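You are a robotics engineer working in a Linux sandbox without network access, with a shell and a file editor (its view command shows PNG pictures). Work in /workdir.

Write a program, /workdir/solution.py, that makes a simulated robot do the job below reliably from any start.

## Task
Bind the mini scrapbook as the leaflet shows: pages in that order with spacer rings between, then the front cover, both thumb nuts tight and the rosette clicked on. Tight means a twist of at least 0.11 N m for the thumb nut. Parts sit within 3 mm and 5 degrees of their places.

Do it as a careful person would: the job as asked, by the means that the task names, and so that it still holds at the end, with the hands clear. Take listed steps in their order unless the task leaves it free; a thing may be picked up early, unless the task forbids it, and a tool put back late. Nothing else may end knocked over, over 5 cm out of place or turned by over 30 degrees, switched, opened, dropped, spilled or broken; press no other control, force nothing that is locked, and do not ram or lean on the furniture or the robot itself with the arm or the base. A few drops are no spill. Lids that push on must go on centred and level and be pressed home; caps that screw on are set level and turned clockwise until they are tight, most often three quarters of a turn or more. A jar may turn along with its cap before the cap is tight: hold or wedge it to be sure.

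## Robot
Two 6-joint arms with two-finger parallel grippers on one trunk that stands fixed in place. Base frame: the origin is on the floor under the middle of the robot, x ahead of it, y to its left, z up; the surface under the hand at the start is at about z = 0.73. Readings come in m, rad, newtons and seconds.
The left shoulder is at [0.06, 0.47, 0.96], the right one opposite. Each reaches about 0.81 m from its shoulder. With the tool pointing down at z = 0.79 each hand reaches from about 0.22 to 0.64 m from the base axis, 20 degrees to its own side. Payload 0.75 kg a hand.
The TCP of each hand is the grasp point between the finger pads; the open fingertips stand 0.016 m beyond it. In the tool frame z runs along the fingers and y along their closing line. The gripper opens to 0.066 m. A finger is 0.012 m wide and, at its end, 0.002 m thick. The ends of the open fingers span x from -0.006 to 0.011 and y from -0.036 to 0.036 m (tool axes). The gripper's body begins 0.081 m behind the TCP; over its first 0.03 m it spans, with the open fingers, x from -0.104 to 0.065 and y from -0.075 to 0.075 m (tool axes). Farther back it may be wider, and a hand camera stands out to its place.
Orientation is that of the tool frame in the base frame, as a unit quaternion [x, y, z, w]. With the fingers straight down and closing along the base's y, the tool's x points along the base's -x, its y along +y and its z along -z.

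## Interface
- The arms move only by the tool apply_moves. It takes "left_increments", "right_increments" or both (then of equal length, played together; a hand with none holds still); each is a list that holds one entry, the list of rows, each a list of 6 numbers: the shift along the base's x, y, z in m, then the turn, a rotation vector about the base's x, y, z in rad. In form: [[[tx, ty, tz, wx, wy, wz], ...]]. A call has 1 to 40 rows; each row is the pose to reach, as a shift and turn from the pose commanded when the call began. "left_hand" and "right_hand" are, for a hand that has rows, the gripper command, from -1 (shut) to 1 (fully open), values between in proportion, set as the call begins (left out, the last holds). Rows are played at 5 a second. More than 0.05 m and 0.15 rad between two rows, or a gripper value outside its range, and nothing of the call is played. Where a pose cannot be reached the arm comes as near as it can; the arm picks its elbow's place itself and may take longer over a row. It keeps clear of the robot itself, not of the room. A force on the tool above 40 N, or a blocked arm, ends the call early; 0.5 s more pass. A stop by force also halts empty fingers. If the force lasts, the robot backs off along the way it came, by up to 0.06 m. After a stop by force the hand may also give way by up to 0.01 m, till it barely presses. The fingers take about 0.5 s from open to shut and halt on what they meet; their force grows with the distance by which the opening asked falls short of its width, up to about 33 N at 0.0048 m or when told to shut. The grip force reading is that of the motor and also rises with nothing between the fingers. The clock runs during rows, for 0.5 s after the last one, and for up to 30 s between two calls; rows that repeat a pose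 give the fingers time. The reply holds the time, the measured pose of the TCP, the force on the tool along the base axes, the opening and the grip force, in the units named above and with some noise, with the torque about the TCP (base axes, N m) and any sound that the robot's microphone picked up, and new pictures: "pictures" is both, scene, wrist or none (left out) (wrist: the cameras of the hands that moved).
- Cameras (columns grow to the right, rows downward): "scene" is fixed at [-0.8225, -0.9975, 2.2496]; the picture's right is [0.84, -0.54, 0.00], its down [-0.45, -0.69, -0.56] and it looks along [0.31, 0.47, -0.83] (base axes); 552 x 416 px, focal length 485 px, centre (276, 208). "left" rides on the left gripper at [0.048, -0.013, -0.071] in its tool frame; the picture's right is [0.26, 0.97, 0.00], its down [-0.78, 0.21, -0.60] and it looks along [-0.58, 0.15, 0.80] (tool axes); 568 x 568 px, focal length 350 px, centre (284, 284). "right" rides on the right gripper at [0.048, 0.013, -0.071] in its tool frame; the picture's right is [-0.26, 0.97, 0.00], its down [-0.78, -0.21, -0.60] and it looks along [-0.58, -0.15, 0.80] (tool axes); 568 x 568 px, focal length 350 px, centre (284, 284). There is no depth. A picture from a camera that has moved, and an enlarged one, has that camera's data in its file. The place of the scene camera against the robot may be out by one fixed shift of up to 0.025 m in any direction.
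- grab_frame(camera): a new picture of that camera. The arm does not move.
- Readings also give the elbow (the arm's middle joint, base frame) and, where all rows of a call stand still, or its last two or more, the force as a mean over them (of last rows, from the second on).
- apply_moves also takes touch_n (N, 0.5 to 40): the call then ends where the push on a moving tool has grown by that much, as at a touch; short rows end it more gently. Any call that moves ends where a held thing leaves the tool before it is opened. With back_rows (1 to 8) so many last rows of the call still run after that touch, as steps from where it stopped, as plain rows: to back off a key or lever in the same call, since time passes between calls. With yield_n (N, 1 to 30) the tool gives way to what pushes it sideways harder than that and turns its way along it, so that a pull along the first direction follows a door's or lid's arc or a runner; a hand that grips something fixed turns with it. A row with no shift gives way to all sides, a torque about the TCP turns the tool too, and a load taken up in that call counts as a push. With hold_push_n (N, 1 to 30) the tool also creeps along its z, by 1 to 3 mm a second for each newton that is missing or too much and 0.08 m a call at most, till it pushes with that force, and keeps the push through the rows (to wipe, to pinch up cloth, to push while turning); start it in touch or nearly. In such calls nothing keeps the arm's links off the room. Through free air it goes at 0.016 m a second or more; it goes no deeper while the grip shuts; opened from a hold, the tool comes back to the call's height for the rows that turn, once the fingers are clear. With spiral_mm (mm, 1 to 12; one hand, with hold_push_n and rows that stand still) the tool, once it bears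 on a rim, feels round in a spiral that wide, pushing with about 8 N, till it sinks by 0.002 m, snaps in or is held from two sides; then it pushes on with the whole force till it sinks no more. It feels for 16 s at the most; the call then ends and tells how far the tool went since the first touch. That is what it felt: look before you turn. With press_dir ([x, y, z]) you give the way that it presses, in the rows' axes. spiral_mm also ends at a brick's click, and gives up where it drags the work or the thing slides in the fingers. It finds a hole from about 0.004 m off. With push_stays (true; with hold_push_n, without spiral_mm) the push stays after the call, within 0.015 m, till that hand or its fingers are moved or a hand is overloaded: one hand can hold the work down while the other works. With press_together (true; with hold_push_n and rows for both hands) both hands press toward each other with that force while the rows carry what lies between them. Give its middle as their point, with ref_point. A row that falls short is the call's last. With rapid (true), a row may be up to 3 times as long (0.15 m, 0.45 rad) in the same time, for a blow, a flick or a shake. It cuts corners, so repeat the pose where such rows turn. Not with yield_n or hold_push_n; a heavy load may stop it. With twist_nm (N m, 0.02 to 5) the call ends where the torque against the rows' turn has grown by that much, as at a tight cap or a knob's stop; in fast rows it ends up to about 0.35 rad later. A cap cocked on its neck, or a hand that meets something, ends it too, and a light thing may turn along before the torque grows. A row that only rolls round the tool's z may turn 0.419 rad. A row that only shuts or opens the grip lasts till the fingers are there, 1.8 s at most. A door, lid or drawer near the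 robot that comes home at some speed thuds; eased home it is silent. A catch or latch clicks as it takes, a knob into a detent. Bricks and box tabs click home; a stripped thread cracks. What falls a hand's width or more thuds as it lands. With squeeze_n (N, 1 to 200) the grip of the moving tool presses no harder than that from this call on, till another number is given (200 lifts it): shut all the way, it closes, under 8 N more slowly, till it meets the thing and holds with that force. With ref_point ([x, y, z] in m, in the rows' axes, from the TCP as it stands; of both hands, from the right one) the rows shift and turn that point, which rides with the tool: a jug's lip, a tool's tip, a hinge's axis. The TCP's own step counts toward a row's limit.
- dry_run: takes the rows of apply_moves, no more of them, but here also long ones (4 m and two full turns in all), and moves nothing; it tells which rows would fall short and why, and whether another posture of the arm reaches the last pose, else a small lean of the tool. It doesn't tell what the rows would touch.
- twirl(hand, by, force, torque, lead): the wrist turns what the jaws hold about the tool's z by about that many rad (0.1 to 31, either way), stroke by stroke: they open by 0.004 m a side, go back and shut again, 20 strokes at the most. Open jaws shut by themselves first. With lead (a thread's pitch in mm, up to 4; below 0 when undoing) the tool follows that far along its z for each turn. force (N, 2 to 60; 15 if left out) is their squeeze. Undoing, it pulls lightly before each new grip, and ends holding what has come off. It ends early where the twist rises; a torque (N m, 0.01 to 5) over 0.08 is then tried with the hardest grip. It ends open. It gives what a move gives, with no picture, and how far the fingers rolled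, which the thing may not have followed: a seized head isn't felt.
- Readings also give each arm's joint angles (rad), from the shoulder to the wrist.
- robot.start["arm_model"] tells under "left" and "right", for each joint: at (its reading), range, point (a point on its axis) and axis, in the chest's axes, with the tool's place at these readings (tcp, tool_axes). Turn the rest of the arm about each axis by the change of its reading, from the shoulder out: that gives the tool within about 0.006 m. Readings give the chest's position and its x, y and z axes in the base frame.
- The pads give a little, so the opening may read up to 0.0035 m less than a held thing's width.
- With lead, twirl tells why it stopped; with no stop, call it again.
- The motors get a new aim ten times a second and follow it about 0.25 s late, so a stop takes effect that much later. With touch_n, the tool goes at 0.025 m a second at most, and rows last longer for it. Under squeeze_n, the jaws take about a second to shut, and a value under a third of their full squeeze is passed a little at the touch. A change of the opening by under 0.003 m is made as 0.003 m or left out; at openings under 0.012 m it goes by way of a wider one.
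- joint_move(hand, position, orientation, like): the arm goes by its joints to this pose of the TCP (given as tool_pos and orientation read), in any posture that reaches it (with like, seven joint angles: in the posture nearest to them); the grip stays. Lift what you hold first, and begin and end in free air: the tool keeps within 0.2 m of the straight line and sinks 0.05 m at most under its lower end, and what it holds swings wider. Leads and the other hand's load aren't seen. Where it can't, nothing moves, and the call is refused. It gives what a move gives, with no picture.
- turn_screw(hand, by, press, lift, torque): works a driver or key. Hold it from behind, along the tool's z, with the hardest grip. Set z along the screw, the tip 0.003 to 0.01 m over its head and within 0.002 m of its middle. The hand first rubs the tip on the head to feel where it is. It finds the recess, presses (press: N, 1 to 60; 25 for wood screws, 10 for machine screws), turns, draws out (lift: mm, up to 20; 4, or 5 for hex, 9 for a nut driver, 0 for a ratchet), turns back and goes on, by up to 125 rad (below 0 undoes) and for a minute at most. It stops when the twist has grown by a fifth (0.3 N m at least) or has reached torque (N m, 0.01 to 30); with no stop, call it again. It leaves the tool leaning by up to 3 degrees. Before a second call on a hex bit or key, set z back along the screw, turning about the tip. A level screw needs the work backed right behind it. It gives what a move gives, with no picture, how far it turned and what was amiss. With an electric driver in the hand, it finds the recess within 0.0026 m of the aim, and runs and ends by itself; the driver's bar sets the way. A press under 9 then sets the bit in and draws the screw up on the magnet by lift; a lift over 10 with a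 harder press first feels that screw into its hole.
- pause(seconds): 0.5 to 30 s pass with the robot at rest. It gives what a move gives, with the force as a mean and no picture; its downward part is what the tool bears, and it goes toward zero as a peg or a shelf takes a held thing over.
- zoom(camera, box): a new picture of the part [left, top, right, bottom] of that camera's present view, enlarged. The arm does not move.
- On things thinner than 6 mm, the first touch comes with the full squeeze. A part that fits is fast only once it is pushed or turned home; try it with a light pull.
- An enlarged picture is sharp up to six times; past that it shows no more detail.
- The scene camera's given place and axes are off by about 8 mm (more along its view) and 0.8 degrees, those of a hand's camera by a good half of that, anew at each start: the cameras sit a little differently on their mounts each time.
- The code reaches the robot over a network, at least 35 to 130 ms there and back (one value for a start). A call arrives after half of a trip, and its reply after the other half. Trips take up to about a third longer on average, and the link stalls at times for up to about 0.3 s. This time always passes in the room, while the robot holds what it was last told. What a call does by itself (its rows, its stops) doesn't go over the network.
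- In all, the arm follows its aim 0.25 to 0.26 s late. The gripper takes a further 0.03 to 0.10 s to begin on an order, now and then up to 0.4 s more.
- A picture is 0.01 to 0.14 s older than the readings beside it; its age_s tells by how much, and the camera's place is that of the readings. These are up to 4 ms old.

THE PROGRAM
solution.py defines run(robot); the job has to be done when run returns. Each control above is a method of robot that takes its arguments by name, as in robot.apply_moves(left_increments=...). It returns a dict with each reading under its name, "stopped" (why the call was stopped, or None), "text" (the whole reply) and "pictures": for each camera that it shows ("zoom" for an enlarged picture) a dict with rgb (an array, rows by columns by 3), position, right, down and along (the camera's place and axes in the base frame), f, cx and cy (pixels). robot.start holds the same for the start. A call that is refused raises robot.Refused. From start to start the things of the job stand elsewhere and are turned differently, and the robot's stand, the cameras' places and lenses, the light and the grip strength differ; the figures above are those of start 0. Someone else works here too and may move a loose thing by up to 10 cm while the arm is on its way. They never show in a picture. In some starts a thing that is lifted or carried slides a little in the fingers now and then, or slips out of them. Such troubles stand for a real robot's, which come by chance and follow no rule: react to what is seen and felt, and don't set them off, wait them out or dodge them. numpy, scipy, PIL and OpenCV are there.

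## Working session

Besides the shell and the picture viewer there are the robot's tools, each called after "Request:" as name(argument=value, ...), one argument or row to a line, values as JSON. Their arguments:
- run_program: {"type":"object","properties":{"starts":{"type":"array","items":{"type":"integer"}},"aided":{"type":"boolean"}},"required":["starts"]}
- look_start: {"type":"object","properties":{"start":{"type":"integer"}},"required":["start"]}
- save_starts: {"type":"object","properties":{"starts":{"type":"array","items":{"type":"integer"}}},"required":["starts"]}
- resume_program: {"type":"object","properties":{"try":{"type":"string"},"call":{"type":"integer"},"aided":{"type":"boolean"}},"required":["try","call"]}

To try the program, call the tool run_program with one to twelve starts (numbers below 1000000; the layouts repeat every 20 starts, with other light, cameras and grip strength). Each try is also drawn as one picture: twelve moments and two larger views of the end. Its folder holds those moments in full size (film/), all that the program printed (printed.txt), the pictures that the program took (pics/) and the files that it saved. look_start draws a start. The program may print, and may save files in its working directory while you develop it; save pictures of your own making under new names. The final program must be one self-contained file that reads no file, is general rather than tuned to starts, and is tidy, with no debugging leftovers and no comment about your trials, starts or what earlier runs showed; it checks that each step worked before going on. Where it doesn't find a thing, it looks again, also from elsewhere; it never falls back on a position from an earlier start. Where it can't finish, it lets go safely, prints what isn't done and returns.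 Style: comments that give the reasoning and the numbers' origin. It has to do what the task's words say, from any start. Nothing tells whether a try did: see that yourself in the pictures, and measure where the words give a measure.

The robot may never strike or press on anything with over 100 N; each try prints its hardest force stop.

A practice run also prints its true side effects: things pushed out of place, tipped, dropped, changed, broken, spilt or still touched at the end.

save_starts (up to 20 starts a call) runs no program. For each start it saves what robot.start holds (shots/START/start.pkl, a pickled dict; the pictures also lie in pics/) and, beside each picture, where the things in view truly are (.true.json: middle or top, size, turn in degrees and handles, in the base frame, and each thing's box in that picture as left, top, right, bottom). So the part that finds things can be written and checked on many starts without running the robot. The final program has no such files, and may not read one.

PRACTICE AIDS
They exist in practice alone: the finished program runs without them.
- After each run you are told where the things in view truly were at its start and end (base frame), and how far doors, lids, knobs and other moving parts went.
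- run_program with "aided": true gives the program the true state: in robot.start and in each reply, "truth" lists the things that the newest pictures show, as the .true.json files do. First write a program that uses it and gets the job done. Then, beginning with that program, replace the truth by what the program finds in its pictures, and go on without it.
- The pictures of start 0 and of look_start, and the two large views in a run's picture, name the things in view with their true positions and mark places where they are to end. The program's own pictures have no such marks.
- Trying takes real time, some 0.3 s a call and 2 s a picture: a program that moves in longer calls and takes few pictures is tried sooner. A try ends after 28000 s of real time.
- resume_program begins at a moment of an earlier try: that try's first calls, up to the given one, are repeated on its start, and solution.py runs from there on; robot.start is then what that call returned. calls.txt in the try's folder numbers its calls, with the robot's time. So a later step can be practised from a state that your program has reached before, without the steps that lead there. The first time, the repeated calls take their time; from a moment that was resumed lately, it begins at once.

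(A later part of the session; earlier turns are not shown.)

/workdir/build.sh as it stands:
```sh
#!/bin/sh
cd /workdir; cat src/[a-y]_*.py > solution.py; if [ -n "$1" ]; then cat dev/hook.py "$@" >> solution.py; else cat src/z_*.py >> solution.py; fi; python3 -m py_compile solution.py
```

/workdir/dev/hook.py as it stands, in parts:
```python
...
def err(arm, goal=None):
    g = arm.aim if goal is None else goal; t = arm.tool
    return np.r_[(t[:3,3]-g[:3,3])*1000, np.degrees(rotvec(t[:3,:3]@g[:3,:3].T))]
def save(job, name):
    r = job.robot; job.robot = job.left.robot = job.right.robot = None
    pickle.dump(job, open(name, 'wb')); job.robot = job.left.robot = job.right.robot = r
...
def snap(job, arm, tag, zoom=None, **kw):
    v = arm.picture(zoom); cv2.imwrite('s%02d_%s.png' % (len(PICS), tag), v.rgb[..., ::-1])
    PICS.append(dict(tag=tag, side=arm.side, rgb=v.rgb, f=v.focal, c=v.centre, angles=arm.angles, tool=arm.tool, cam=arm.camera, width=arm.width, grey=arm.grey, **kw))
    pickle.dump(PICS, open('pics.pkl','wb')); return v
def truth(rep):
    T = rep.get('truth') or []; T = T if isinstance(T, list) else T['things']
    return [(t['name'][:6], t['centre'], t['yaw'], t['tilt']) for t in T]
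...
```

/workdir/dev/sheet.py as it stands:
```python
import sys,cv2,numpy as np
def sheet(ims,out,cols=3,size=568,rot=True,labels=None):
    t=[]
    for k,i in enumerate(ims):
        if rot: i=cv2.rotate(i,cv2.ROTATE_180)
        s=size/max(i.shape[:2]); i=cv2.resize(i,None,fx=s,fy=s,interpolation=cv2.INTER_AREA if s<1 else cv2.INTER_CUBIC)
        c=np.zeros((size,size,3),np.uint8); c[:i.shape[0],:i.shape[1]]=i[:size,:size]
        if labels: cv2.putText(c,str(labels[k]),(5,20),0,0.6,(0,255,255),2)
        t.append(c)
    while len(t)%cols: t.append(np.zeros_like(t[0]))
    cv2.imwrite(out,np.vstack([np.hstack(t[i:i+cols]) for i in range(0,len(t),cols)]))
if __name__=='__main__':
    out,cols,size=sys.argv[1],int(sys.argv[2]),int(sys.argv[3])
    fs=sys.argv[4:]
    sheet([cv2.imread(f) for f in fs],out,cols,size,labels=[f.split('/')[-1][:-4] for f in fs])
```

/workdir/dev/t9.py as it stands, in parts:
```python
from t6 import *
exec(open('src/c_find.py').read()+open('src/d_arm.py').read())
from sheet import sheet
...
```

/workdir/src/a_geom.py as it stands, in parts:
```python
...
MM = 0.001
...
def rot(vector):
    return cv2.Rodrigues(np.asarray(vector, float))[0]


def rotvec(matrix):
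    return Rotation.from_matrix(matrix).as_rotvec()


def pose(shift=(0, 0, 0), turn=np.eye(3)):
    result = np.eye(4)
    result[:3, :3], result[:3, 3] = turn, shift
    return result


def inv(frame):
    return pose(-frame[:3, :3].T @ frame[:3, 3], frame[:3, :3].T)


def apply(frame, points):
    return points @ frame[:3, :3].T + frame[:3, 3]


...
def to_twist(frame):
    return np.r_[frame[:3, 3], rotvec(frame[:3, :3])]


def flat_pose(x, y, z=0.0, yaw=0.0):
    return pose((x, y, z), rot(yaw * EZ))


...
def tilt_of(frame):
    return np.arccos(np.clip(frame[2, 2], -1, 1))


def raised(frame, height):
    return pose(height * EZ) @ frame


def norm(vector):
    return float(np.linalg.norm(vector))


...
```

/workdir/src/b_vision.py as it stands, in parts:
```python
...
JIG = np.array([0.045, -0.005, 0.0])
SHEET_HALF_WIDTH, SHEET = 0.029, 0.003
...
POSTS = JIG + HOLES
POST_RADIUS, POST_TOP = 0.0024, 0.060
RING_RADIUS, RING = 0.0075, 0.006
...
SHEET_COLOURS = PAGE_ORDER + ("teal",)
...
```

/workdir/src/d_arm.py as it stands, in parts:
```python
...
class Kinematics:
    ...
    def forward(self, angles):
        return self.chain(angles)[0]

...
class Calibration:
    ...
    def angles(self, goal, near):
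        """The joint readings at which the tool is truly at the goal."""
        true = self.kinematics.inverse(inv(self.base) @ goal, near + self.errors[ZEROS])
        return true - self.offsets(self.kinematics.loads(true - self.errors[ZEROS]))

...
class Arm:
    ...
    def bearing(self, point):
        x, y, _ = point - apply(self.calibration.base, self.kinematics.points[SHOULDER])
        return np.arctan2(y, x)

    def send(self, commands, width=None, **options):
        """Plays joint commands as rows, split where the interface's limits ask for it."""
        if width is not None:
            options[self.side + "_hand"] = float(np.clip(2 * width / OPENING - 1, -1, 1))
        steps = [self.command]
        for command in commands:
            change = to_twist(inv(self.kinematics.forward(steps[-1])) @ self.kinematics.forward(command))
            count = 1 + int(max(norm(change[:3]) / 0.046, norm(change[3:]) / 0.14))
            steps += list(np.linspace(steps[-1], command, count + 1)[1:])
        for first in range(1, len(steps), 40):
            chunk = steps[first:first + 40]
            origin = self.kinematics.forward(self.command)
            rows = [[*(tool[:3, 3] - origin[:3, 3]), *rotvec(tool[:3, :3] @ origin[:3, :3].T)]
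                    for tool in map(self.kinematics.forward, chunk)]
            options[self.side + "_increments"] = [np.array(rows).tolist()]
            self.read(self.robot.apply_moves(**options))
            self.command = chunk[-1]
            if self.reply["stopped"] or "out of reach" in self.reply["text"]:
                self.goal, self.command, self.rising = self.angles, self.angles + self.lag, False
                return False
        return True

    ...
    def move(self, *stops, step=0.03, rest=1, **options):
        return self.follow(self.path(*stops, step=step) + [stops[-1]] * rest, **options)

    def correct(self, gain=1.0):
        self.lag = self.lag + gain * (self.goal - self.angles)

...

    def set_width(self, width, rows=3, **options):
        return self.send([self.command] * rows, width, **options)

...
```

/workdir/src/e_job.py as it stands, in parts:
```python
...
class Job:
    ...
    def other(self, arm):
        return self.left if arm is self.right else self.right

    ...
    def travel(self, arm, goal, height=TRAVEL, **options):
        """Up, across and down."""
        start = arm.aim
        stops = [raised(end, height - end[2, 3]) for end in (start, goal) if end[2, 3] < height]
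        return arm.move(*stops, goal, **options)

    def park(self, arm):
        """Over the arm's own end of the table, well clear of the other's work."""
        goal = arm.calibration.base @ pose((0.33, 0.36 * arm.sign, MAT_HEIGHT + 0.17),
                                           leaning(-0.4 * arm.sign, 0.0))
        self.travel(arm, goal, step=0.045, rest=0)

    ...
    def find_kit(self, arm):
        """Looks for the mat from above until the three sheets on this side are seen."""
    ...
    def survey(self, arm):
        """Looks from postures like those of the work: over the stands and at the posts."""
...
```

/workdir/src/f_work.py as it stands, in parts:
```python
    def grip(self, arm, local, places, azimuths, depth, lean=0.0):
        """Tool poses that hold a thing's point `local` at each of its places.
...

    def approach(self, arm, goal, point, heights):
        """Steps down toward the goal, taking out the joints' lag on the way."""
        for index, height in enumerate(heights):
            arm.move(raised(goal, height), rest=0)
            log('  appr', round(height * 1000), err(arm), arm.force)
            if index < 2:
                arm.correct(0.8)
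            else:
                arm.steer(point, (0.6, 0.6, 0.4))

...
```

Request:
run_program(
  starts=[0],
  aided=true,
)

```text
start 0: the program crashed; ended at 115 s after 109 calls; force stops 0; side effects: mini ring is still touched; picture: runs/010_start0/film.png
truly, at the start (base frame, m): photo page middle [0.433, -0.22, 0.759], turned -90.0 degrees; spacer ring middle [0.333, 0.3, 0.757], turned -90.0 degrees; spacer ring middle [0.333, -0.34, 0.757], turned -90.0 degrees; photo page middle [0.533, 0.17, 0.759], turned -90.0 degrees; spacer ring middle [0.383, 0.3, 0.757], turned -90.0 degrees; spacer ring middle [0.383, -0.34, 0.757], turned -90.0 degrees; photo page middle [0.333, -0.22, 0.759], turned -90.0 degrees; spacer ring middle [0.433, -0.34, 0.757], turned -90.0 degrees; photo page middle [0.333, 0.17, 0.759], turned -90.0 degrees; spacer ring middle [0.483, -0.34, 0.757], turned -90.0 degrees; photo page middle [0.533, -0.22, 0.759], turned -90.0 degrees; spacer ring middle [0.533, -0.34, 0.757], turned -90.0 degrees; front cover middle [0.433, 0.17, 0.758], turned -90.0 degrees; thumb nut middle [0.358, 0.045, 0.753], turned 90.0 degrees; thumb nut middle [0.34, -0.013, 0.753], turned 114.0 degrees; snap rosette middle [0.358, -0.082, 0.757], turned 90.0 degrees
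truly, at the end (base frame, m): photo page middle [0.478, -0.025, 0.755], turned -90.0 degrees; spacer ring middle [0.333, 0.3, 0.757], turned -90.0 degrees; photo page middle [0.533, 0.171, 0.759], turned -90.0 degrees; spacer ring middle [0.383, 0.3, 0.757], turned -90.0 degrees; spacer ring middle [0.661, -0.117, 0.876], turned -102.0 degrees; photo page middle [0.333, -0.219, 0.759], turned -90.0 degrees; spacer ring middle [0.433, -0.34, 0.757], turned -90.0 degrees; photo page middle [0.333, 0.171, 0.759], turned -90.0 degrees; spacer ring middle [0.483, -0.34, 0.757], turned -90.0 degrees; photo page middle [0.533, -0.219, 0.759], turned -90.0 degrees; spacer ring middle [0.533, -0.34, 0.757], turned -90.0 degrees; front cover middle [0.433, 0.17, 0.758], turned -90.0 degrees; thumb nut middle [0.358, 0.045, 0.753], turned 90.0 degrees; thumb nut middle [0.34, -0.013, 0.753], turned 114.0 degrees; snap rosette middle [0.358, -0.082, 0.757], turned 90.0 degrees; mini scrapbook leaflet middle [0.743, -0.128, 0.863], turned -82.0 degrees
1  3.22  1.04 -0.09 -0.61] [-3.  -1.3  3.6]
open [ 0.15 -1.01  3.32  0.96 -0.17 -0.63]
up [-0.9  -1.51 -0.46  0.22  0.18  0.54]
[('photo ', [0.477, -0.025, 0.755], -90.0, 0), ('back c', [0.478, -0.025, 0.778], -89.0, 0), ('bindin', [0.433, -0.02, 0.744], -90.0, 0)]
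spacer ring lean 26.042818263663055
look sup 0.90 n 245 shift [ 0.08  0.04 -0.1 ]
  appr 22 [0. 0. 0. 0. 0. 0.] [ 2.2 -1.8  3.1]
  appr 14 [-4.7   1.55 -0.67 -0.16  1.13  0.42] [-6.3 -1.   3.1]
  appr 8 [-5.83  8.07  0.95  2.46  1.65  1.89] [-5.4 -3.4  8.5]
  appr 4 [-4.38  6.79  4.65  3.65  1.87  1.22] [-15.5  -5.   19.7]
  sink 2.5 [-7.37 -0.74 -1.74  3.21  3.86  1.1 ] [-7.1 -6.3 11.2]
closed 0.0148 22.1 [-4.8  -5.86 -1.96  3.33  3.71  0.17]
lifted 0.0056 [ 18.47 -16.23  -3.64  -0.3   -3.61  -1.04]
  appr 20 [ 154.92 -135.09   46.69  -12.41  -36.29  -46.31] [-11.4 -11.    1.2]
Traceback (most recent call last):
  File "solution.py", line 948, in run
    do(r, np.array([0,0,RING/2]), flat_pose(*p[:2],2*SHEET), [R.bearing(r.place[:3,3]), R.bearing(p)+.2], 7*MM, .026, 25, np.zeros(3), 25*MM)
    ~~^^^^^^^^^^^^^^^^^^^^^^^^^^^^^^^^^^^^^^^^^^^^^^^^^^^^^^^^^^^^^^^^^^^^^^^^^^^^^^^^^^^^^^^^^^^^^^^^^^^^^^^^^^^^^^^^^^^^^^^^^^^^^^^^^^^^^^^
  File "solution.py", line 936, in do
    job.approach(R, top, point, MM*np.array([20,12,7,4])); snap(job,R,'near',held=held); snap(job,R,'nearz',Z,held=held)
    ~~~~~~~~~~~~^^^^^^^^^^^^^^^^^^^^^^^^^^^^^^^^^^^^^^^^^
  File "solution.py", line 868, in approach
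    arm.move(raised(goal, height), rest=0)
    ~~~~~~~~^^^^^^^^^^^^^^^^^^^^^^^^^^^^^^
  File "solution.py", line 707, in move
    return self.follow(self.path(*stops, step=step) + [stops[-1]] * rest, **options)
           ~~~~~~~~~~~^^^^^^^^^^^^^^^^^^^^^^^^^^^^^^^^^^^^^^^^^^^^^^^^^^^^^^^^^^^^^^
  File "solution.py", line 688, in follow
    return self.send(commands, **options)
           ~~~~~~~~~^^^^^^^^^^^^^^^^^^^^^
  File "solution.py", line 670, in send
    self.read(self.robot.apply_moves(**options))
              ~~~~~~~~~~~~~~~~~~~~~~^^^^^^^^^^^
Refused: row 10 steps farther than a row can; nothing moved
```

```bash
cd /workdir; tail -n +10 runs/010_start0/printed.txt | head -48; python3 dev/sheet.py dev/a.png 4 420 runs/010_start0/s*.png
```

```text
pink page lean 24.896902673401407
look sup 0.65 n 595 shift [-0.14  0.06 -0.05]
  appr 22 [0.17 1.04 1.92 0.52 1.32 0.78] [1.1 0.6 3.3]
  appr 14 [ 1.61 -1.54  0.39  0.21  0.47 -0.26] [2.4 1.3 3.8]
  appr 8 [ 0.42 -0.1  -0.45 -0.08  0.13  0.16] [2.1 0.6 3.4]
  appr 4 [-0.67 -0.64  0.23 -0.17  0.01  0.29] [2.1 0.8 2.9]
  sink 2.5 [-1.46 -0.67  1.52 -0.16  0.19  0.24] [-1.  -1.9  3.5]
  sink 1.0 [-2.16 -0.37  0.11 -0.26  0.29  0.18] [-1.7 -2.   3.4]
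closed 0.0576 10.0 [-1.55  0.31 -0.39 -0.17  0.23  0.08]
lifted 0.0576 [-0.81  0.92 -3.8  -0.16 -0.05  0.33]
  appr 20 [ 0.25  4.43 -5.    0.3   0.34 -0.51] [3.3 2.1 3.8]
  appr 12 [-2.39  0.79 -9.44 -0.28  0.49 -0.09] [7.4 6.7 2.6]
  appr 7 [-2.37 -0.62 -6.75 -0.45  0.17  0.58] [9.9 8.8 0.3]
  appr 4 [-2.07 -0.92 -3.85 -0.45  0.17  0.58] [-8.5 -7.2 -1.9]
  sink 7.5 [ 0.42 -0.32  9.88 -0.04 -0.06  0.45] [-12.6 -12.3  -0.6]
  sink 6.0 [ 0.62 -0.12 10.29  0.03 -0.14  0.43] [-14.  -11.7  -0.5]
  sink 4.5 [ 1.51  1.08 11.99  0.21 -0.32  0.48] [-15.5 -13.8   1.6]
  sink 3.0 [ 1.51  0.98 11.59  0.13 -0.4   0.46] [4.9 3.7 3.1]
  sink 1.5 [ 1.62  0.67  9.79  0.12 -0.4   0.46] [4.3 3.7 2.7]
  sink 0.0 [ 0.06 -0.95  4.97 -0.05 -0.06  0.43] [6.8 4.  2.5]
  sink -1.5 [ 0.07 -0.46  3.88  0.12 -0.05  0.35] [8.2 7.  1.9]
  sink -3.0 [ 0.28 -0.27  3.68  0.18 -0.11  0.25] [4.6 4.3 2.5]
  sink -4.5 [ 0.28 -0.17  3.58  0.2  -0.29  0.29] [1.4 0.1 1.6]
  sink -6.0 [ 0.48  0.03  3.38  0.2  -0.29  0.29] [-1.2 -0.7  2.4]
  sink -7.5 [ 0.7  -0.09  1.68  0.27 -0.37  0.27] [2.4 2.3 3.3]
  sink -9.0 [ 0.8  -0.09  0.38  0.27 -0.37  0.27] [5.3 3.2 3.4]
engaged True
  appr 40 [ 0.22 -0.71  9.87  0.17 -0.47  0.32] [-4.9 -5.   2.4]
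  appr 30 [-0.29 -0.39  1.63  0.02 -0.1   0.13] [-6.8 -5.6  3.2]
  appr 20 [-1.25 -0.52  0.6  -0.15  0.43 -0.02] [-11.5 -11.4   3. ]
  appr 12 [-0.82 -0.35 -1.93 -0.41  0.49  0.07] [-12.  -12.7   3.5]
  appr 6 [-0.2  -0.18 -2.44 -0.48  0.4   0.13] [-14.1 -12.8   4.5]
  appr 3 [-0.1   0.43  0.86 -0.41  0.49  0.07] [-13.3 -13.7   5.7]
  sink 1.5 [-0.08  0.52  2.97 -0.25  0.48  0.06] [-7.  -7.6  6.4]
  sink 0.0 [-0.08  0.61  2.97 -0.24  0.5  -0.02] [-8.9 -9.5  6.9]
  sink -1.5 [ 0.33  0.81  2.77 -0.16  0.46 -0.19] [ 0.9 -0.4  8.1]
  sink -2.3 [ 0.44  0.89  2.58  0.08  0.53 -0.18] [ 6.1  3.3 10. ]
  sink -2.4 [ 0.67  0.87  2.4   0.34  0.48 -0.37] [ 9.2  6.9 10.9]
  sink -2.5 [ 0.66  0.88  2.39  0.25  0.54 -0.27] [ 8.   6.9 10. ]
  sink -2.5 [ 0.69  0.86  2.5   0.49  0.31 -0.41] [10.4  7.7  9.5]
  sink -2.3 [ 0.69  0.86  2.5   0.49  0.31 -0.41] [10.4  7.4  8.8]
  sink -2.3 [ 0.6   0.74  2.61  0.65  0.31 -0.42] [11.4 10.9  8.3]
  sink -2.2 [ 0.42  0.63  2.81  0.82  0.16 -0.54] [14.  12.7  7.1]
  sink -1.9 [ 0.42  0.52  2.81  0.82  0.16 -0.54] [15.  13.8  5.7]
  sink -1.9 [ 0.34  0.3   2.92  0.97  0.03 -0.74] [15.1 15.1  4.4]
  sink -1.8 [ 0.34  0.21  2.82  0.99  0.21 -0.79] [14.8 14.4  5.2]
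  sink -1.9 [ 0.24  0.21  2.82  0.99  0.21 -0.79] [13.2 13.5  4.6]
  sink -1.9 [ 0.05 -0.09  2.92  0.99  0.21 -0.79] [16.5 14.8  5.6]
```

View /workdir/dev/a.png

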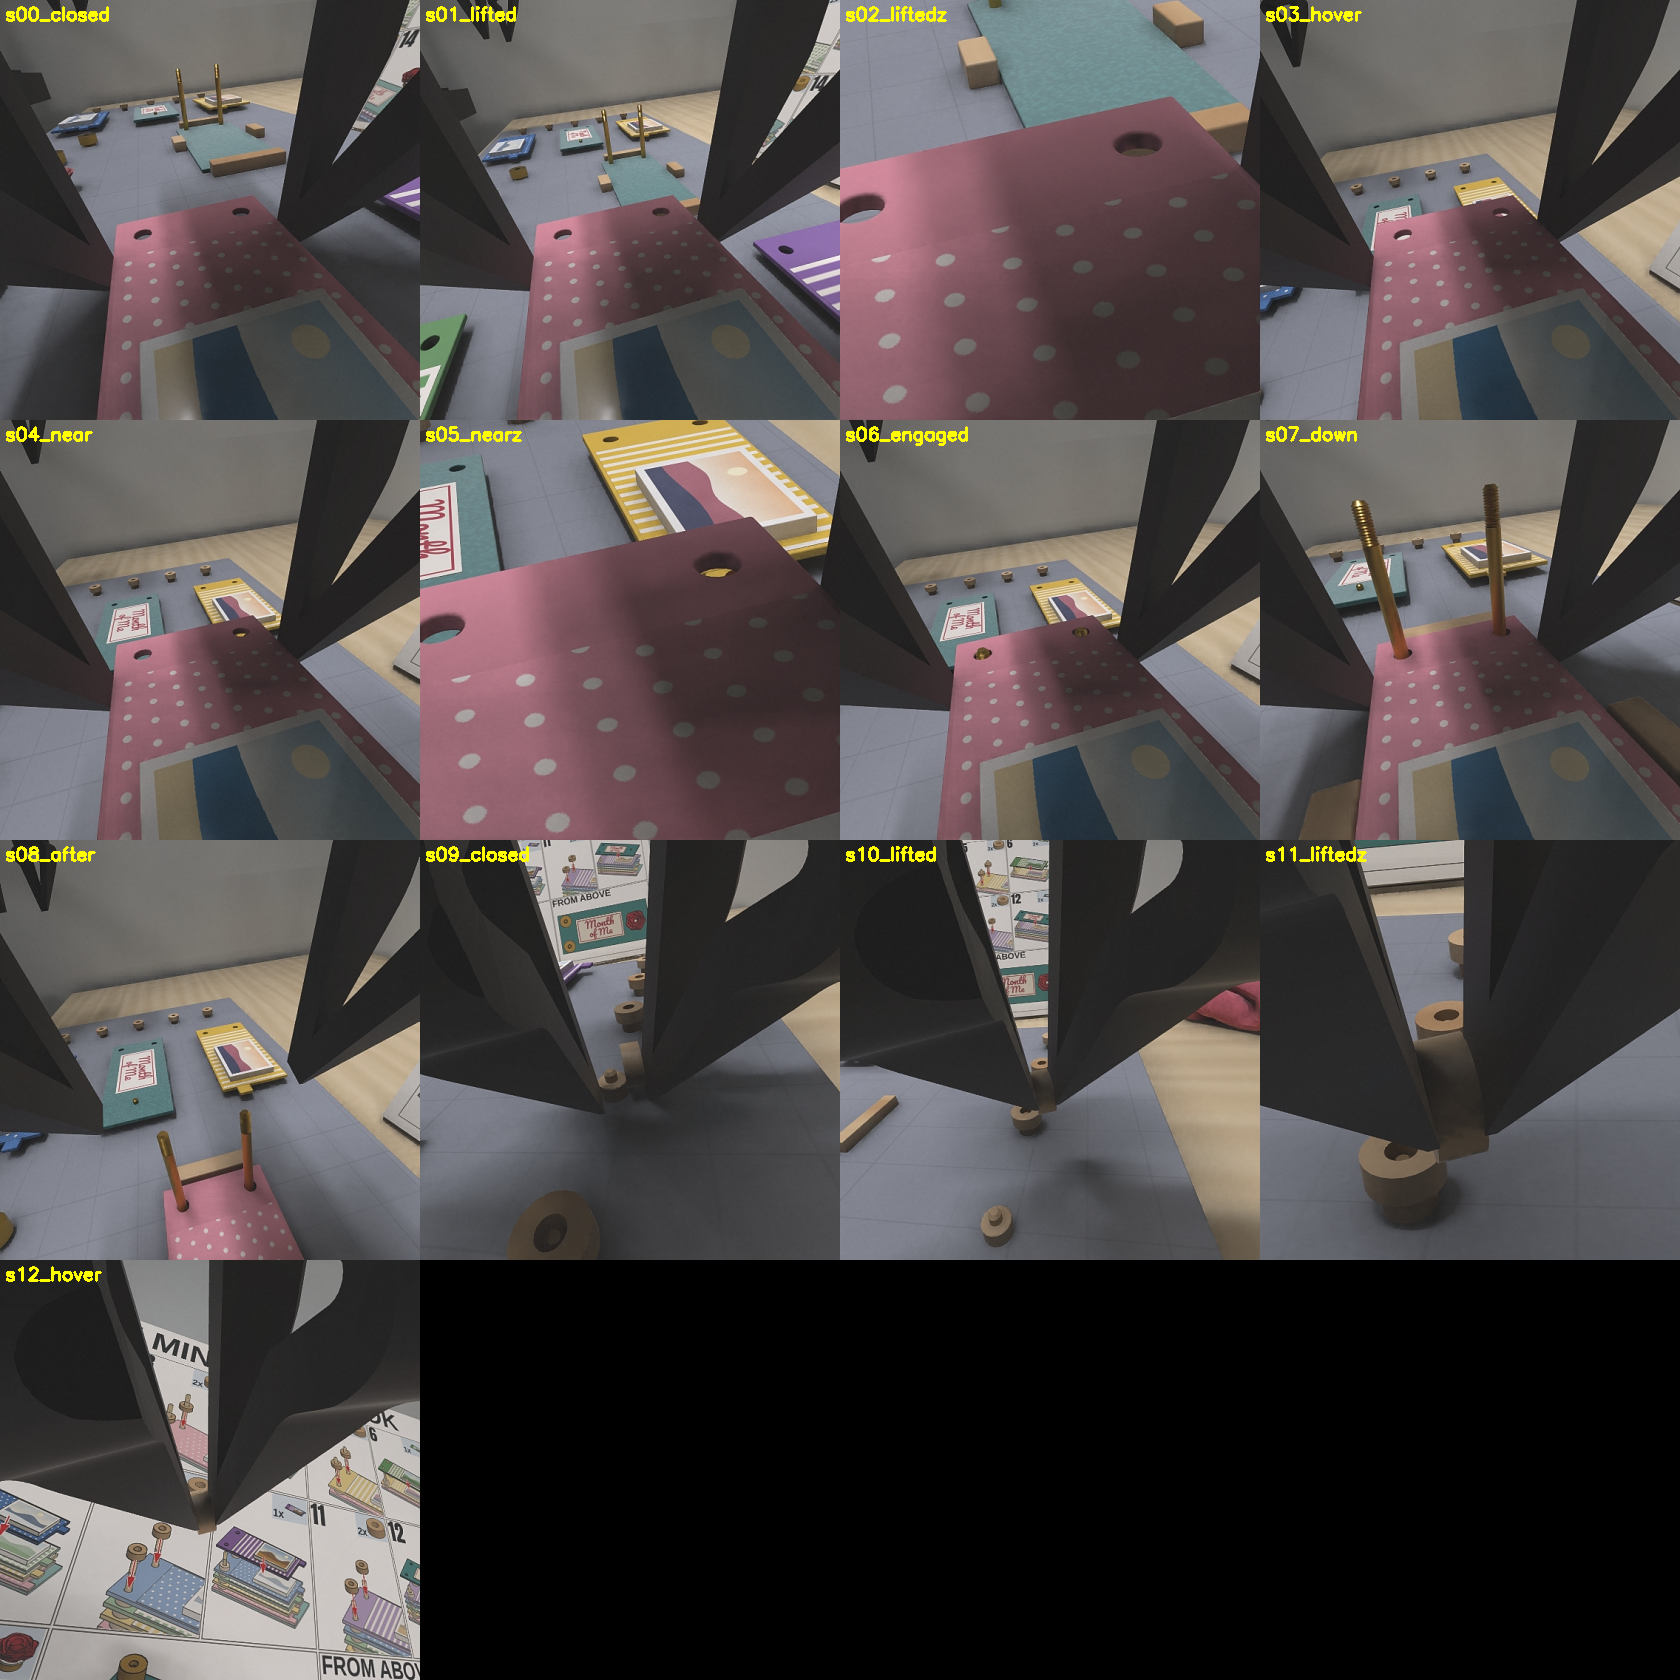

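```bash
cd /workdir; sed -n '60,100p' runs/007_start0/solution.py; cat dev/t4.py; grep -n -i "reach\|stop" runs/010_start0/calls.txt | head
```

```text
    L,R=Arm(robot,'left'),Arm(robot,'right')
    L.cmd([0.3,0.3,0.95],DOWN)
    R.cmd([0.45,-0.03,0.90],tool(48,20))
    q0=R.qc.copy(); log={}
    def rec(key,q): log.setdefault(key,[]).append((q.copy(),R.q.copy(),R.p.copy(),R.r.copy(),R.f.copy()))
    for j in range(5):
        for v in list(np.arange(0,.04,.001))+list(np.arange(.04,.015,-.001)):
            q=q0.copy(); q[j]+=v; R.cmdq([q]); rec(('ramp',j),q)
        R.cmdq([q0])
    amp=np.array([.010,.035,-.015,.015,.015,.015])
    for v in np.arange(0,.03,.001):
        q=q0+v*np.array([1,1,-1,1,1,1]); R.cmdq([q+amp*(-1)**i*(1-i/10) for i in range(11)]); rec('dither',q)
    for v in np.arange(0,.03,.001):
        q=q0+v*np.array([1,1,-1,1,1,1]); R.cmdq([q-amp*1.5,q-amp*1.5,q-amp*.7,q]); rec('back',q)
    pickle.dump(dict(log=log,q0=q0),open('log.pkl','wb'))
from kin import *
import glob
np.set_printoptions(precision=1,linewidth=260)
D=pickle.load(open(sorted(glob.glob('runs/*start0/log.pkl'))[-1],'rb')); k=Kin(pickle.load(open('shots/0/start.pkl','rb')),'right'); q0=D['q0']
def est(e):
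    p,R,J=k.fk(e[1],True); A=np.vstack([J[:3]/1e-4,J[3:]/6e-4,np.eye(6)/5e-4]); y=np.r_[(e[2]-p)/1e-4,rotvec(e[3]@R.T)/6e-4,np.zeros(6)]
    return e[1]+np.linalg.lstsq(A,y,rcond=None)[0]
for j in range(5):
    Q=np.array([est(e) for e in D['log']['ramp',j]]); Q-=Q[0]; print(j,' '.join('%.1f'%v for v in Q[:,j]*1000)); print('   others max',np.abs(Q).max(0)*1000)
for key in('dither','back'):
    Q=np.array([est(e)-e[0] for e in D['log'][key]]); print(key,Q.mean(0)*1000,Q.std(0)*1000)
    for j in range(5): print('   ',' '.join('%.1f'%v for v in (Q[:,j]-Q[:,j].mean())*1000))
    print('  tcp sd',np.array([e[2]-k.fk(e[0])[0] for e in D['log'][key]]).std(0)*1000)
print()
for j in (0,2,4):
    L=D['log']['ramp',j]; Q=np.array([est(e) for e in L]); c=np.array([e[0] for e in L])
    print('joint',j)
    for i in range(0,len(L),1):
        if j==4 or i%4==0: print('  %3d'%round((c[i]-q0)[j]*1000),(Q[i]-c[i])*1000,(L[i][2]-k.fk(c[i])[0])*1000,L[i][4])
        if j==4 and i>40: break
```

```bash
cd /workdir; sed -i "s#sorted(glob.glob('runs/\*start0/log.pkl'))\[-1\]#'runs/007_start0/log.pkl'#" dev/t4.py; python3 dev/t4.py | sed -n '1,10p;24,75p' | cut -c1-330
```

```text
0 0.0 0.7 1.0 1.9 4.9 5.1 5.8 7.0 7.5 10.5 11.4 11.5 11.6 11.9 13.7 13.8 15.5 15.6 17.7 17.8 17.6 18.3 19.1 20.1 20.5 21.3 22.4 24.1 25.4 25.5 25.6 27.6 28.1 30.4 31.1 32.2 35.4 35.6 37.3 38.9 41.2 41.1 41.2 41.2 41.0 40.8 38.3 37.9 37.6 35.5 35.4 35.0 32.4 29.9 28.7 28.1 27.0 26.6 26.5 25.6 24.7 21.7 21.2 21.0 20.5
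   others max [41.2 17.1 23.7  5.8  7.8  9.9]
1 0.0 0.2 0.4 0.5 0.7 0.7 1.0 1.2 1.8 1.5 1.5 3.8 6.6 7.1 7.3 7.5 8.4 8.7 9.6 13.5 13.6 13.9 14.1 15.3 15.7 15.9 19.6 20.6 20.8 21.2 22.1 22.4 22.6 23.9 27.6 29.5 29.5 29.7 29.9 30.5 31.0 31.1 31.3 31.4 31.5 31.1 31.7 31.4 31.9 32.4 32.7 32.7 32.7 32.7 32.5 32.7 32.8 32.8 32.7 32.6 32.5 32.4 32.4 32.0 32.1
   others max [ 5.5 32.8  5.8  3.1  7.2  3.2]
2 0.0 -0.2 -0.6 0.7 1.2 1.9 8.3 8.9 9.2 9.3 12.3 12.3 20.0 20.1 20.0 19.8 21.5 25.2 24.5 24.5 26.1 30.0 29.9 31.2 31.7 31.7 33.6 38.8 39.0 40.5 40.4 40.5 41.0 41.0 44.0 45.0 45.4 44.4 44.7 44.7 44.5 44.5 43.9 43.9 43.6 43.7 43.6 44.1 43.8 43.6 40.7 40.1 40.0 36.4 35.6 35.2 33.3 31.6 31.5 31.6 31.8 26.5 25.1 24.4 23.2
   others max [ 1.7 17.1 45.4  6.5 17.4  1.9]
3 0.0 -0.0 -0.3 -0.3 -0.3 0.1 5.0 5.0 5.0 5.0 8.8 9.3 9.3 9.3 9.3 14.0 13.4 13.4 14.2 14.2 17.7 17.7 17.4 17.5 18.7 22.7 22.7 22.4 22.5 24.3 25.9 25.9 25.9 28.0 29.3 29.3 29.3 31.8 31.8 31.5 31.5 31.5 31.5 33.0 33.0 32.9 32.9 32.8 32.8 32.8 32.8 32.5 33.5 33.5 33.5 33.8 33.5 33.5 33.4 33.0 18.8 18.8 18.9 18.9 18.9
   others max [ 2.1  4.6  9.2 33.8  8.7  9.8]
4 0.0 0.3 0.1 0.0 -0.2 -0.2 0.4 1.2 0.6 -0.1 1.7 2.7 2.7 2.8 2.8 2.8 9.9 9.7 9.7 8.3 11.8 11.4 13.2 13.8 13.7 13.7 14.1 24.3 25.6 25.8 26.0 25.9 25.9 25.8 25.9 26.4 35.7 35.8 35.7 35.6 36.2 36.1 36.1 36.1 36.1 36.1 36.3 36.3 36.3 27.5 24.1 23.8 23.8 24.1 24.1 24.1 24.0 24.7 24.6 15.3 15.3 15.2 15.3 14.9 14.9
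   others max [ 1.6  2.6  8.   7.3 36.3  2.7]
  tcp sd [0.7 0.6 1. ]

joint 0
    0 [ -8.7 -15.5  26.1  21.    1.6 -14.2] [-3.  -5.8 -0.4] [-8.  -9.2  1.1]
    4 [ -7.8 -11.7  22.5  19.5  -1.4 -14.6] [-2.2 -4.6 -1.1] [-7.3 -9.8  0.3]
    8 [ -9.2 -10.5  20.4  18.3  -2.2 -14.4] [-1.2 -4.9 -1. ] [-6.8 -8.2  0.2]
   12 [ -9.1  -9.5  17.6  21.1  -3.3 -21.1] [-0.9 -3.8 -0.4] [-6.7 -8.7  0.1]
   16 [ -9.3  -8.6  15.9  21.1  -5.4 -19.4] [-0.3 -3.3 -0.3] [-2.  -2.9  2.5]
   20 [-11.2  -7.   14.9  24.3  -6.2 -21.9] [ 0.5 -3.3 -0.8] [ -8.8 -10.1  -0.6]
   24 [-12.3  -5.1  11.1  24.6  -4.3 -21.8] [ 1.3 -3.4 -0.7] [ -8.  -10.7  -2.1]
   28 [-11.3  -4.    8.   24.8  -1.6 -23.5] [ 1.  -2.8 -0.3] [-3.8 -3.9  0.6]
   32 [-12.6  -3.2   7.9  26.   -2.2 -23.8] [ 1.5 -3.1 -0.8] [-3.  -5.   0.9]
   36 [ -9.3  -2.5   6.7  21.   -1.2 -21.3] [ 0.6 -2.4 -0.8] [ -8.8 -10.3  -0.9]
   40 [ -7.6  -1.3   4.7  19.3  -1.1 -19.4] [ 0.4 -1.5 -0.9] [-2.2 -3.1  0.7]
   36 [ -3.8  -0.9   5.8  19.5  -1.1 -19.5] [-1.5 -0.4 -1.4] [0.3 2.2 2.4]
   32 [ -3.1  -0.1   5.2  19.4   1.6 -19.7] [-2.2 -0.6 -1.9] [-7.9 -9.1 -1.8]
   28 [ -4.3   0.3   4.   18.9   1.9 -20. ] [-1.3 -0.7 -1.7] [-6.1 -6.4 -0.9]
   24 [ -5.7   1.    3.5  21.    0.2 -21. ] [-0.7 -0.7 -1.7] [2.8 3.6 4.1]
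   20 [ -4.    1.6   6.2  20.5  -0.8 -21.9] [-1.8 -0.5 -3.1] [4.  6.7 2.9]
   16 [ -4.3   1.5   8.3  21.   -2.  -23.1] [-2.  -0.9 -3.7] [-0.5  1.1  0.7]
joint 2
    0 [ -8.2  33.1   2.7  20.4   3.  -20.4] [ -1.2  -3.5 -20.5] [ 4.6  4.4 -2.1]
    4 [ -8.1  31.5  -0.2  20.4  -0.5 -20.7] [ -0.3  -2.5 -18.4] [11.  11.6 -0.1]
    8 [ -8.4  30.1   3.9  26.7  -7.2 -21.4] [ -0.9  -1.7 -18.4] [ 5.4  6.9 -2.7]
   12 [ -8.1  28.3  10.7  24.8  -8.6 -21.7] [ -1.8  -2.9 -19.7] [ 3.3  2.6 -3.3]
   16 [ -8.5  25.9   8.2  24.7  -8.6 -21.8] [ -1.   -2.4 -17.4] [10.1 10.1 -1.3]
   20 [ -8.   25.3   8.8  22.7  -9.5 -22. ] [ -1.   -2.5 -17.2] [ 9.1 10.4 -0.8]
   24 [ -8.1  23.8  10.4  24.4  -4.  -22. ] [ -2.1  -3.5 -17.2] [ 4.8  4.8 -2.2]
   28 [ -7.4  23.   13.7  23.1 -12.7 -21.5] [ -1.7  -2.8 -17.3] [ 9.6  9.6 -0.4]
   32 [ -6.9  21.2  11.7  24.4  -8.7 -21.6] [ -2.2  -2.5 -15.8] [6.4 8.4 0.5]
   36 [ -7.3  20.3  12.1  21.3  -7.8 -19.9] [ -1.8  -3.1 -15.4] [-2.1 -3.1 -3.8]
   40 [ -7.   19.7   7.2  24.3  -7.1 -19.4] [ -1.5  -1.7 -13.4] [ 1.7  2.1 -1.6]
   36 [ -7.4  18.9  10.3  24.4  -5.7 -20.5] [ -1.9  -2.6 -14.1] [ 8.   8.5 -0.5]
   32 [ -7.   17.8  14.5  23.   -6.1 -20.1] [ -2.5  -3.4 -15. ] [-4.3 -5.  -4. ]
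   28 [ -6.8  17.   14.7  21.6  -4.1 -19.7] [ -2.6  -3.6 -14.7] [ 0.5 -0.8 -2.3]
   24 [ -6.8  16.3  12.   21.4  -2.  -19.6] [ -2.5  -3.4 -13.5] [-4.1 -6.7 -4. ]
   20 [ -6.5  16.3  14.5  24.6  -3.8 -19.5] [ -3.2  -3.1 -14.3] [-0.8 -2.4 -1.7]
   16 [ -7.   16.3   9.9  24.4  -0.3 -19.9] [ -2.5  -2.9 -12.9] [-2.2 -3.  -2.2]
joint 4
    0 [ -9.   11.4   4.2  29.9  -1.8 -23.8] [-0.7 -1.4 -8. ] [-1.2 -0.8 -1.2]
    1 [ -9.   11.7   3.7  29.9  -2.5 -23.8] [-0.6 -1.3 -7.9] [-0.7 -0.4 -1.3]
    2 [ -9.1  11.3   4.3  29.8  -3.7 -23.8] [-0.5 -1.2 -7.9] [2.3 2.8 1.1]
    3 [ -9.2  11.3   4.4  26.4  -4.7 -23.4] [ 0.1 -1.5 -7.8] [ 0.6 -0.3 -0.7]
    4 [ -9.2  11.7   4.5  26.4  -5.9 -23.4] [ 0.2 -1.3 -8. ] [ 0.9 -0.1 -1. ]
    5 [ -9.2  11.7   4.5  26.4  -6.9 -23.4] [ 0.3 -1.2 -8. ] [ 0.8 -0.2  0.4]
    6 [ -9.2  11.8   4.2  26.4  -7.3 -23.4] [ 0.4 -1.1 -7.9] [ 0.8 -0.8 -0.3]
    7 [ -9.2  11.6   6.2  26.3  -7.5 -23.4] [ 0.2 -1.4 -8.4] [6.3 6.5 1.9]
    8 [ -9.1  11.6   6.7  26.3  -9.1 -23.4] [ 0.2 -1.3 -8.5] [5.6 6.1 1.5]
    9 [ -9.2  10.8   8.3  26.3 -10.9 -23.4] [ 0.3 -1.2 -8.6] [5.1 5.4 1.3]
   10 [ -8.6  10.3   9.2  26.5 -10.1 -23.9] [-0.4 -1.4 -8.6] [-2.1 -2.7 -1.5]
   11 [ -8.7  10.4   8.8  27.7 -10.  -24.1] [-0.3 -1.2 -8.6] [0.8 2.  0.3]
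   12 [ -9.   10.4   8.7  28.  -11.1 -23.2] [-0.1 -1.1 -8.5] [ 0.5  1.8 -0.5]
```

```bash
cd /workdir; python3 - <<'E'
s=open('src/d_arm.py').read()
a=s.index("    def correct(self"); b=s.index("    def set_width(self")
s=s[:a]+'''    def nudge(self, shift, turn=(0, 0, 0), about=(0, 0, 0), rows=1, **options):
        """Shifts the command itself, and turns it about a point of the tool."""
        commanded = self.calibration.tool(self.command)
        centre = apply(commanded, np.array(about))
        commands = []
        for share in np.arange(1, rows + 1) / rows:
            change = pose(centre + share * np.array(shift), rot(share * np.array(turn))) @ pose(-centre)
            commands.append(self.calibration.angles(change @ commanded, self.command))
        done = self.send(commands, **options)
        self.goal, self.rising = self.angles, False
        return done

    def miss(self, goal, point):
        """How far a point of the tool, and the tool's axes, are from where the goal has them."""
        tool = self.tool
        return apply(tool, point) - apply(goal, point), rotvec(tool[:3, :3] @ goal[:3, :3].T)

    def descend(self, goal, point, clearance, tolerance):
        """Brings a point of the tool down through free air to just above its goal.

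        The joints stick and then jump by about a millimetre, and the shoulder has 25 mm of
        play when it reverses. So the hand only ever goes down, and it waits wherever it is
        outside a funnel that narrows to the tolerance.
        """
        for _ in range(30):
            shift, turn = self.miss(goal, point)
            left, aside = shift[2] - clearance, norm(shift[:2])
            trace('desc', shift, turn, self)
            inside = aside < tolerance + 0.3 * max(left, 0) and norm(turn) < 0.015 + max(left, 0)
            if left < 0.8 * MM and inside:
                self.lag += 0.5 * (self.command - self.angles - self.lag)
                return True
            if shift[2] < -3 * MM:
                break
            drop = np.clip(0.5 * left, MM, 10 * MM) if inside else np.clip(0.2 * left, 0, 3 * MM)
            self.nudge(np.r_[-0.65 * shift[:2], -drop], -0.6 * turn * (norm(turn) > 0.008), point)
        return False

    def sink(self, goal, point, preload, steering=0.5):
        """Goes on down to the goal in small steps; False if something holds the tool up.

        The arm is a spring of about 0.6 N per mm, so the lead of the command, which stops
        growing at `preload`, sets the push.
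        """
        lead, waited = 0.0, 0
        while waited < 5:
            shift, turn = self.miss(goal, point)
            trace('sink %.1f' % (lead * 1000), shift, turn, self)
            if shift[2] < 0.7 * MM:
                return True
            drop = min(np.clip(0.5 * shift[2], 1.2 * MM, 8 * MM), max(preload - lead, 0))
            waited += drop < 0.5 * MM
            self.nudge(np.r_[-steering * shift[:2], -drop], about=point)
            lead = max(lead + drop - (shift[2] - self.miss(goal, point)[0][2]), 0)
        return False

'''+s[b:]
s=s.replace("self.goal, self.command, self.rising = self.angles, self.angles + self.lag, False","""# Both make the robot take up its present pose as the command.
                self.goal, self.command, self.rising = self.angles, self.angles, False""")
s=s.replace('''            change = to_twist(inv(self.kinematics.forward(steps[-1])) @ self.kinematics.forward(command))
            count = 1 + int(max(norm(change[:3]) / 0.046, norm(change[3:]) / 0.14))''','''            change = to_twist(inv(self.kinematics.forward(steps[-1])) @ self.kinematics.forward(command))
            count = 1 + int(max(norm(change[:3]) / 0.046, norm(change[3:]) / 0.135))''')
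open('src/d_arm.py','w').write(s)
s=open('src/f_work.py').read()
s=s[:s.index("    def approach(self")]
open('src/f_work.py','w').write(s)
E
cat >> dev/hook.py <<'E'
def trace(tag, shift, turn, arm): print('  ', tag, shift*1000, np.degrees(turn), arm.force)
_send = Arm.send
def send(self, commands, *a, **k):
    ok = _send(self, commands, *a, **k)
    if not ok: print('!!', self.reply['stopped'], self.reply['text'][:300].replace('\n', ' | '))
    return ok
Arm.send = send
_read = Arm.read
def read(self, reply):
    _read(self, reply)
    for l in reply.get('text','').split('\n'):
        if any(w in l for w in ('sound','heard','click','thud','crack','left the')): print('TEXT', l)
Arm.read = read
E
cat > dev/x2.py <<'E'
def run(robot):
    job = Job(robot); L, R = job.left, job.right
    job.park(L); job.find_kit(R); job.survey(R); job.park(R); job.find_kit(L); job.survey(L); job.park(L); save(job,'job.pkl')
    Z=[184,150,384,350]; last=[L]
    def do(A, thing, local, seat, azs, depth, opening, squeeze, key, down):
        if last[0] is not A: job.park(last[0])
        last[0]=A
        pick, put = job.grip(A, local, [thing.place, seat], azs, depth, np.radians(10))
        print('==',A.side,thing.name,'lean', np.degrees(np.pi-tilt_of(pick)),'lag',A.lag*1000)
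        point = apply(inv(pick)@thing.place, local)
        job.travel(A, raised(pick,.035), width=opening); snap(job,A,'pre',place=thing.place)
        A.descend(pick, point, 2*MM, 1.2*MM); A.sink(pick,point,5*MM)
        A.set_width(0, 7, squeeze_n=squeeze); print('closed', A.width, A.reply[A.side+'_grasp_force'], err(A,pick))
        held = inv(A.tool)@thing.place; job.supply.remove(thing); A.goal=A.angles
        A.move(raised(A.tool,.04),step=.01); print('lifted',A.width,err(A)); snap(job,A,'lifted',held=held)
        c = apply(held, local); held = pose((0,-c[1],0))@held
        yaw = 0 if isinstance(thing,Sheet) else azs[1]-azs[0]
        put = seat@flat_pose(0,0,0,yaw)@inv(held); top = raised(put, POST_TOP-seat[2,3]); point=apply(held,key)
        job.travel(A, raised(top,.02), top[2,3]+.035); snap(job,A,'hover',held=held)
        if not isinstance(thing,Sheet): snap(job,A,'hoverz',Z,held=held)
        A.descend(top, point, 2.5*MM, .6*MM)
        ok = A.sink(raised(top,-5*MM), point, 10*MM); print('engaged',ok)
        if not ok: snap(job,A,'blocked',held=held); raise Exception('blocked')
        A.sink(raised(put,min(down,POST_TOP-seat[2,3]-8*MM)),point,10*MM,0); snap(job,A,'down',held=held)
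        A.set_width(opening); A.goal=A.angles; A.move(raised(top,.03),step=.012); print('up',err(A)); snap(job,A,'after',seat=seat)
        print([t for t in truth(A.reply) if abs(t[1][1]+.0)<.06 and t[1][0]>.43])
        thing.place=seat; job.book.append(thing); save(job,'job%d.pkl'%len(job.book))
    z=SHEET
    for colour in SHEET_COLOURS:
        sheet=[t for t in job.supply if t.colour==colour][0]; A=L if sheet.place[1,3]>0 else R
        do(A, sheet, np.array([0,.045,SHEET/2]), flat_pose(*JIG[:2],z), [-A.sign*np.pi/2]*2, 5*MM, .066, 12, np.array([0,.056,0]), 2*MM); z+=SHEET
        if colour=='teal': break
        for B,p in ((A,POSTS[0 if A is L else 1]),(job.other(A),POSTS[1 if A is L else 0])):
            r=min([t for t in job.supply if t.colour=='wood' and t.place[1,3]*B.sign>0],key=lambda t:t.place[0,3])
            do(B, r, np.array([0,0,RING/2]), flat_pose(*p[:2],z), [B.bearing(r.place[:3,3]), B.bearing(p)-.2*B.sign], 7*MM, .034, 25, np.zeros(3), 25*MM)
        z+=RING
    job.park(last[0]); save(job,'jobend.pkl')
E
./build.sh dev/x2.py
```

```text
(no output)
```

Request:
run_program(
  starts=[0],
  aided=true,
)

```text
start 0: the program crashed; ended at 192 s after 180 calls; force stops 0; side effects: none; picture: runs/011_start0/film.png
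truly, at the start (base frame, m): photo page middle [0.433, -0.22, 0.759], turned -90.0 degrees; spacer ring middle [0.333, 0.3, 0.757], turned -90.0 degrees; spacer ring middle [0.333, -0.34, 0.757], turned -90.0 degrees; photo page middle [0.533, 0.17, 0.759], turned -90.0 degrees; spacer ring middle [0.383, 0.3, 0.757], turned -90.0 degrees; spacer ring middle [0.383, -0.34, 0.757], turned -90.0 degrees; photo page middle [0.333, -0.22, 0.759], turned -90.0 degrees; spacer ring middle [0.433, -0.34, 0.757], turned -90.0 degrees; photo page middle [0.333, 0.17, 0.759], turned -90.0 degrees; spacer ring middle [0.483, -0.34, 0.757], turned -90.0 degrees; photo page middle [0.533, -0.22, 0.759], turned -90.0 degrees; spacer ring middle [0.533, -0.34, 0.757], turned -90.0 degrees; front cover middle [0.433, 0.17, 0.758], turned -90.0 degrees; thumb nut middle [0.358, 0.045, 0.753], turned 90.0 degrees; thumb nut middle [0.34, -0.013, 0.753], turned 114.0 degrees; snap rosette middle [0.358, -0.082, 0.757], turned 90.0 degrees
truly, at the end (base frame, m): photo page middle [0.478, -0.024, 0.755], turned -90.0 degrees; spacer ring middle [0.465, 0.021, 0.761], turned -176.0 degrees; spacer ring middle [0.497, 0.031, 0.757], turned -53.0 degrees; photo page middle [0.533, 0.171, 0.759], turned -90.0 degrees; spacer ring middle [0.383, -0.34, 0.757], turned -90.0 degrees; photo page middle [0.333, -0.219, 0.759], turned -90.0 degrees; spacer ring middle [0.433, -0.34, 0.757], turned -90.0 degrees; photo page middle [0.333, 0.171, 0.759], turned -90.0 degrees; spacer ring middle [0.483, -0.34, 0.757], turned -90.0 degrees; photo page middle [0.533, -0.219, 0.759], turned -90.0 degrees; spacer ring middle [0.533, -0.34, 0.757], turned -90.0 degrees; front cover middle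 [0.433, 0.17, 0.758], turned -90.0 degrees; snap rosette middle [0.358, -0.082, 0.757], turned 90.0 degrees; back cover middle [0.478, -0.025, 0.778], turned -90.0 degrees; binding board middle [0.433, -0.02, 0.744], turned -90.0 degrees; mini scrapbook leaflet middle [0.743, -0.128, 0.863], turned -82.0 degrees
04] [ 3.  -2.2  2.9]
   desc [ 0.28 -0.89  4.95] [-0.23 -0.15 -0.04] [ 3.6 -2.7  2.7]
   desc [-0.95  0.13  2.55] [-0.02 -0.01 -0.04] [ 4.3 -4.3  2.8]
   desc [-1.06  0.13  2.15] [-0.02 -0.01 -0.05] [-1.1  2.2  2.2]
   desc [-1.06  0.13  2.05] [-0.02 -0.01 -0.05] [-8.9  8.7  2.3]
   desc [-0.76 -0.06  2.45] [-0.02 -0.01 -0.04] [-12.8  13.7   0.2]
   desc [-0.56 -0.26  2.55] [-0.02 -0.01 -0.04] [-13.4  13.6   1.2]
   desc [-0.46 -0.26  2.65] [-0.02 -0.01 -0.04] [-11.8  12.3   0.2]
   sink 0.0 [-0.46 -0.26  7.65] [-0.02 -0.01 -0.04] [-11.8  12.3   0.2]
   sink 2.5 [ 0.03 -0.47  6.35] [-0.02 -0.01 -0.04] [-2.9  3.5  3.1]
   sink 3.4 [ 1.06 -0.83  4.03] [-0.14 -0.2   0.06] [-3.5  4.4  2.7]
   sink 4.4 [ 1.68 -1.39  3.02] [-0.35 -0.34  0.06] [ 5.  -6.5  8.1]
   sink 4.3 [ 1.68 -1.84  1.42] [-0.51 -0.38  0.05] [  9.  -10.4   9.3]
   sink 2.9 [ 1.19 -1.32 -1.2 ] [-0.67 -0.42  0.04] [ 10.6 -12.    6.3]
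engaged True
   sink 0.0 [ 1.19 -1.32 22.8 ] [-0.67 -0.42  0.04] [ 10.6 -12.    6.3]
   sink 5.7 [ 1.53 -1.18 20.49] [-0.79 -0.62 -0.01] [ 3.  -4.9  7.9]
   sink 8.7 [ 1.42 -1.19 19.19] [-0.79 -0.62 -0.01] [ 0.7 -2.2  9.7]
   sink 8.7 [ 1.54 -1.22 17.89] [-0.85 -0.72 -0.01] [-0.9 -0.4  8.8]
   sink 6.7 [ 1.32 -1.06 14.58] [-0.85 -0.71  0.14] [ 4.4 -4.   5.2]
   sink 7.5 [ 1.17 -1.48 12.07] [-0.88 -0.55  0.02] [ 2.  -2.5  7.3]
   sink 8.8 [ 1.69 -1.71 10.86] [-0.94 -0.65  0.03] [0.1 0.  8.3]
   sink 8.5 [ 1.58 -1.92  9.36] [-0.94 -0.65  0.03] [-3.4  2.1  8.8]
   sink 0.0 [-0.27  0.36 -1.35] [-0.25 -0.11  0.16] [-1.  -0.4  2.5]
up [ 0.51  0.39 -7.43  0.66  0.55  0.56]
Traceback (most recent call last):
  File "solution.py", line 991, in run
    do(B, r, np.array([0,0,RING/2]), flat_pose(*p[:2],z), [B.bearing(r.place[:3,3]), B.bearing(p)-.2*B.sign], 7*MM, .034, 25, np.zeros(3), 25*MM)
    ~~^^^^^^^^^^^^^^^^^^^^^^^^^^^^^^^^^^^^^^^^^^^^^^^^^^^^^^^^^^^^^^^^^^^^^^^^^^^^^^^^^^^^^^^^^^^^^^^^^^^^^^^^^^^^^^^^^^^^^^^^^^^^^^^^^^^^^^^^^^^
  File "solution.py", line 982, in do
    print([t for t in truth(A.reply) if abs(t[1][1]+.0)<.06 and t[1][0]>.43])
                      ~~~~~^^^^^^^^^
  File "solution.py", line 937, in truth
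    return [(t['name'][:6], t['centre'], t['yaw'], t['tilt']) for t in T]
                                         ~^^^^^^^
KeyError: 'yaw'
```

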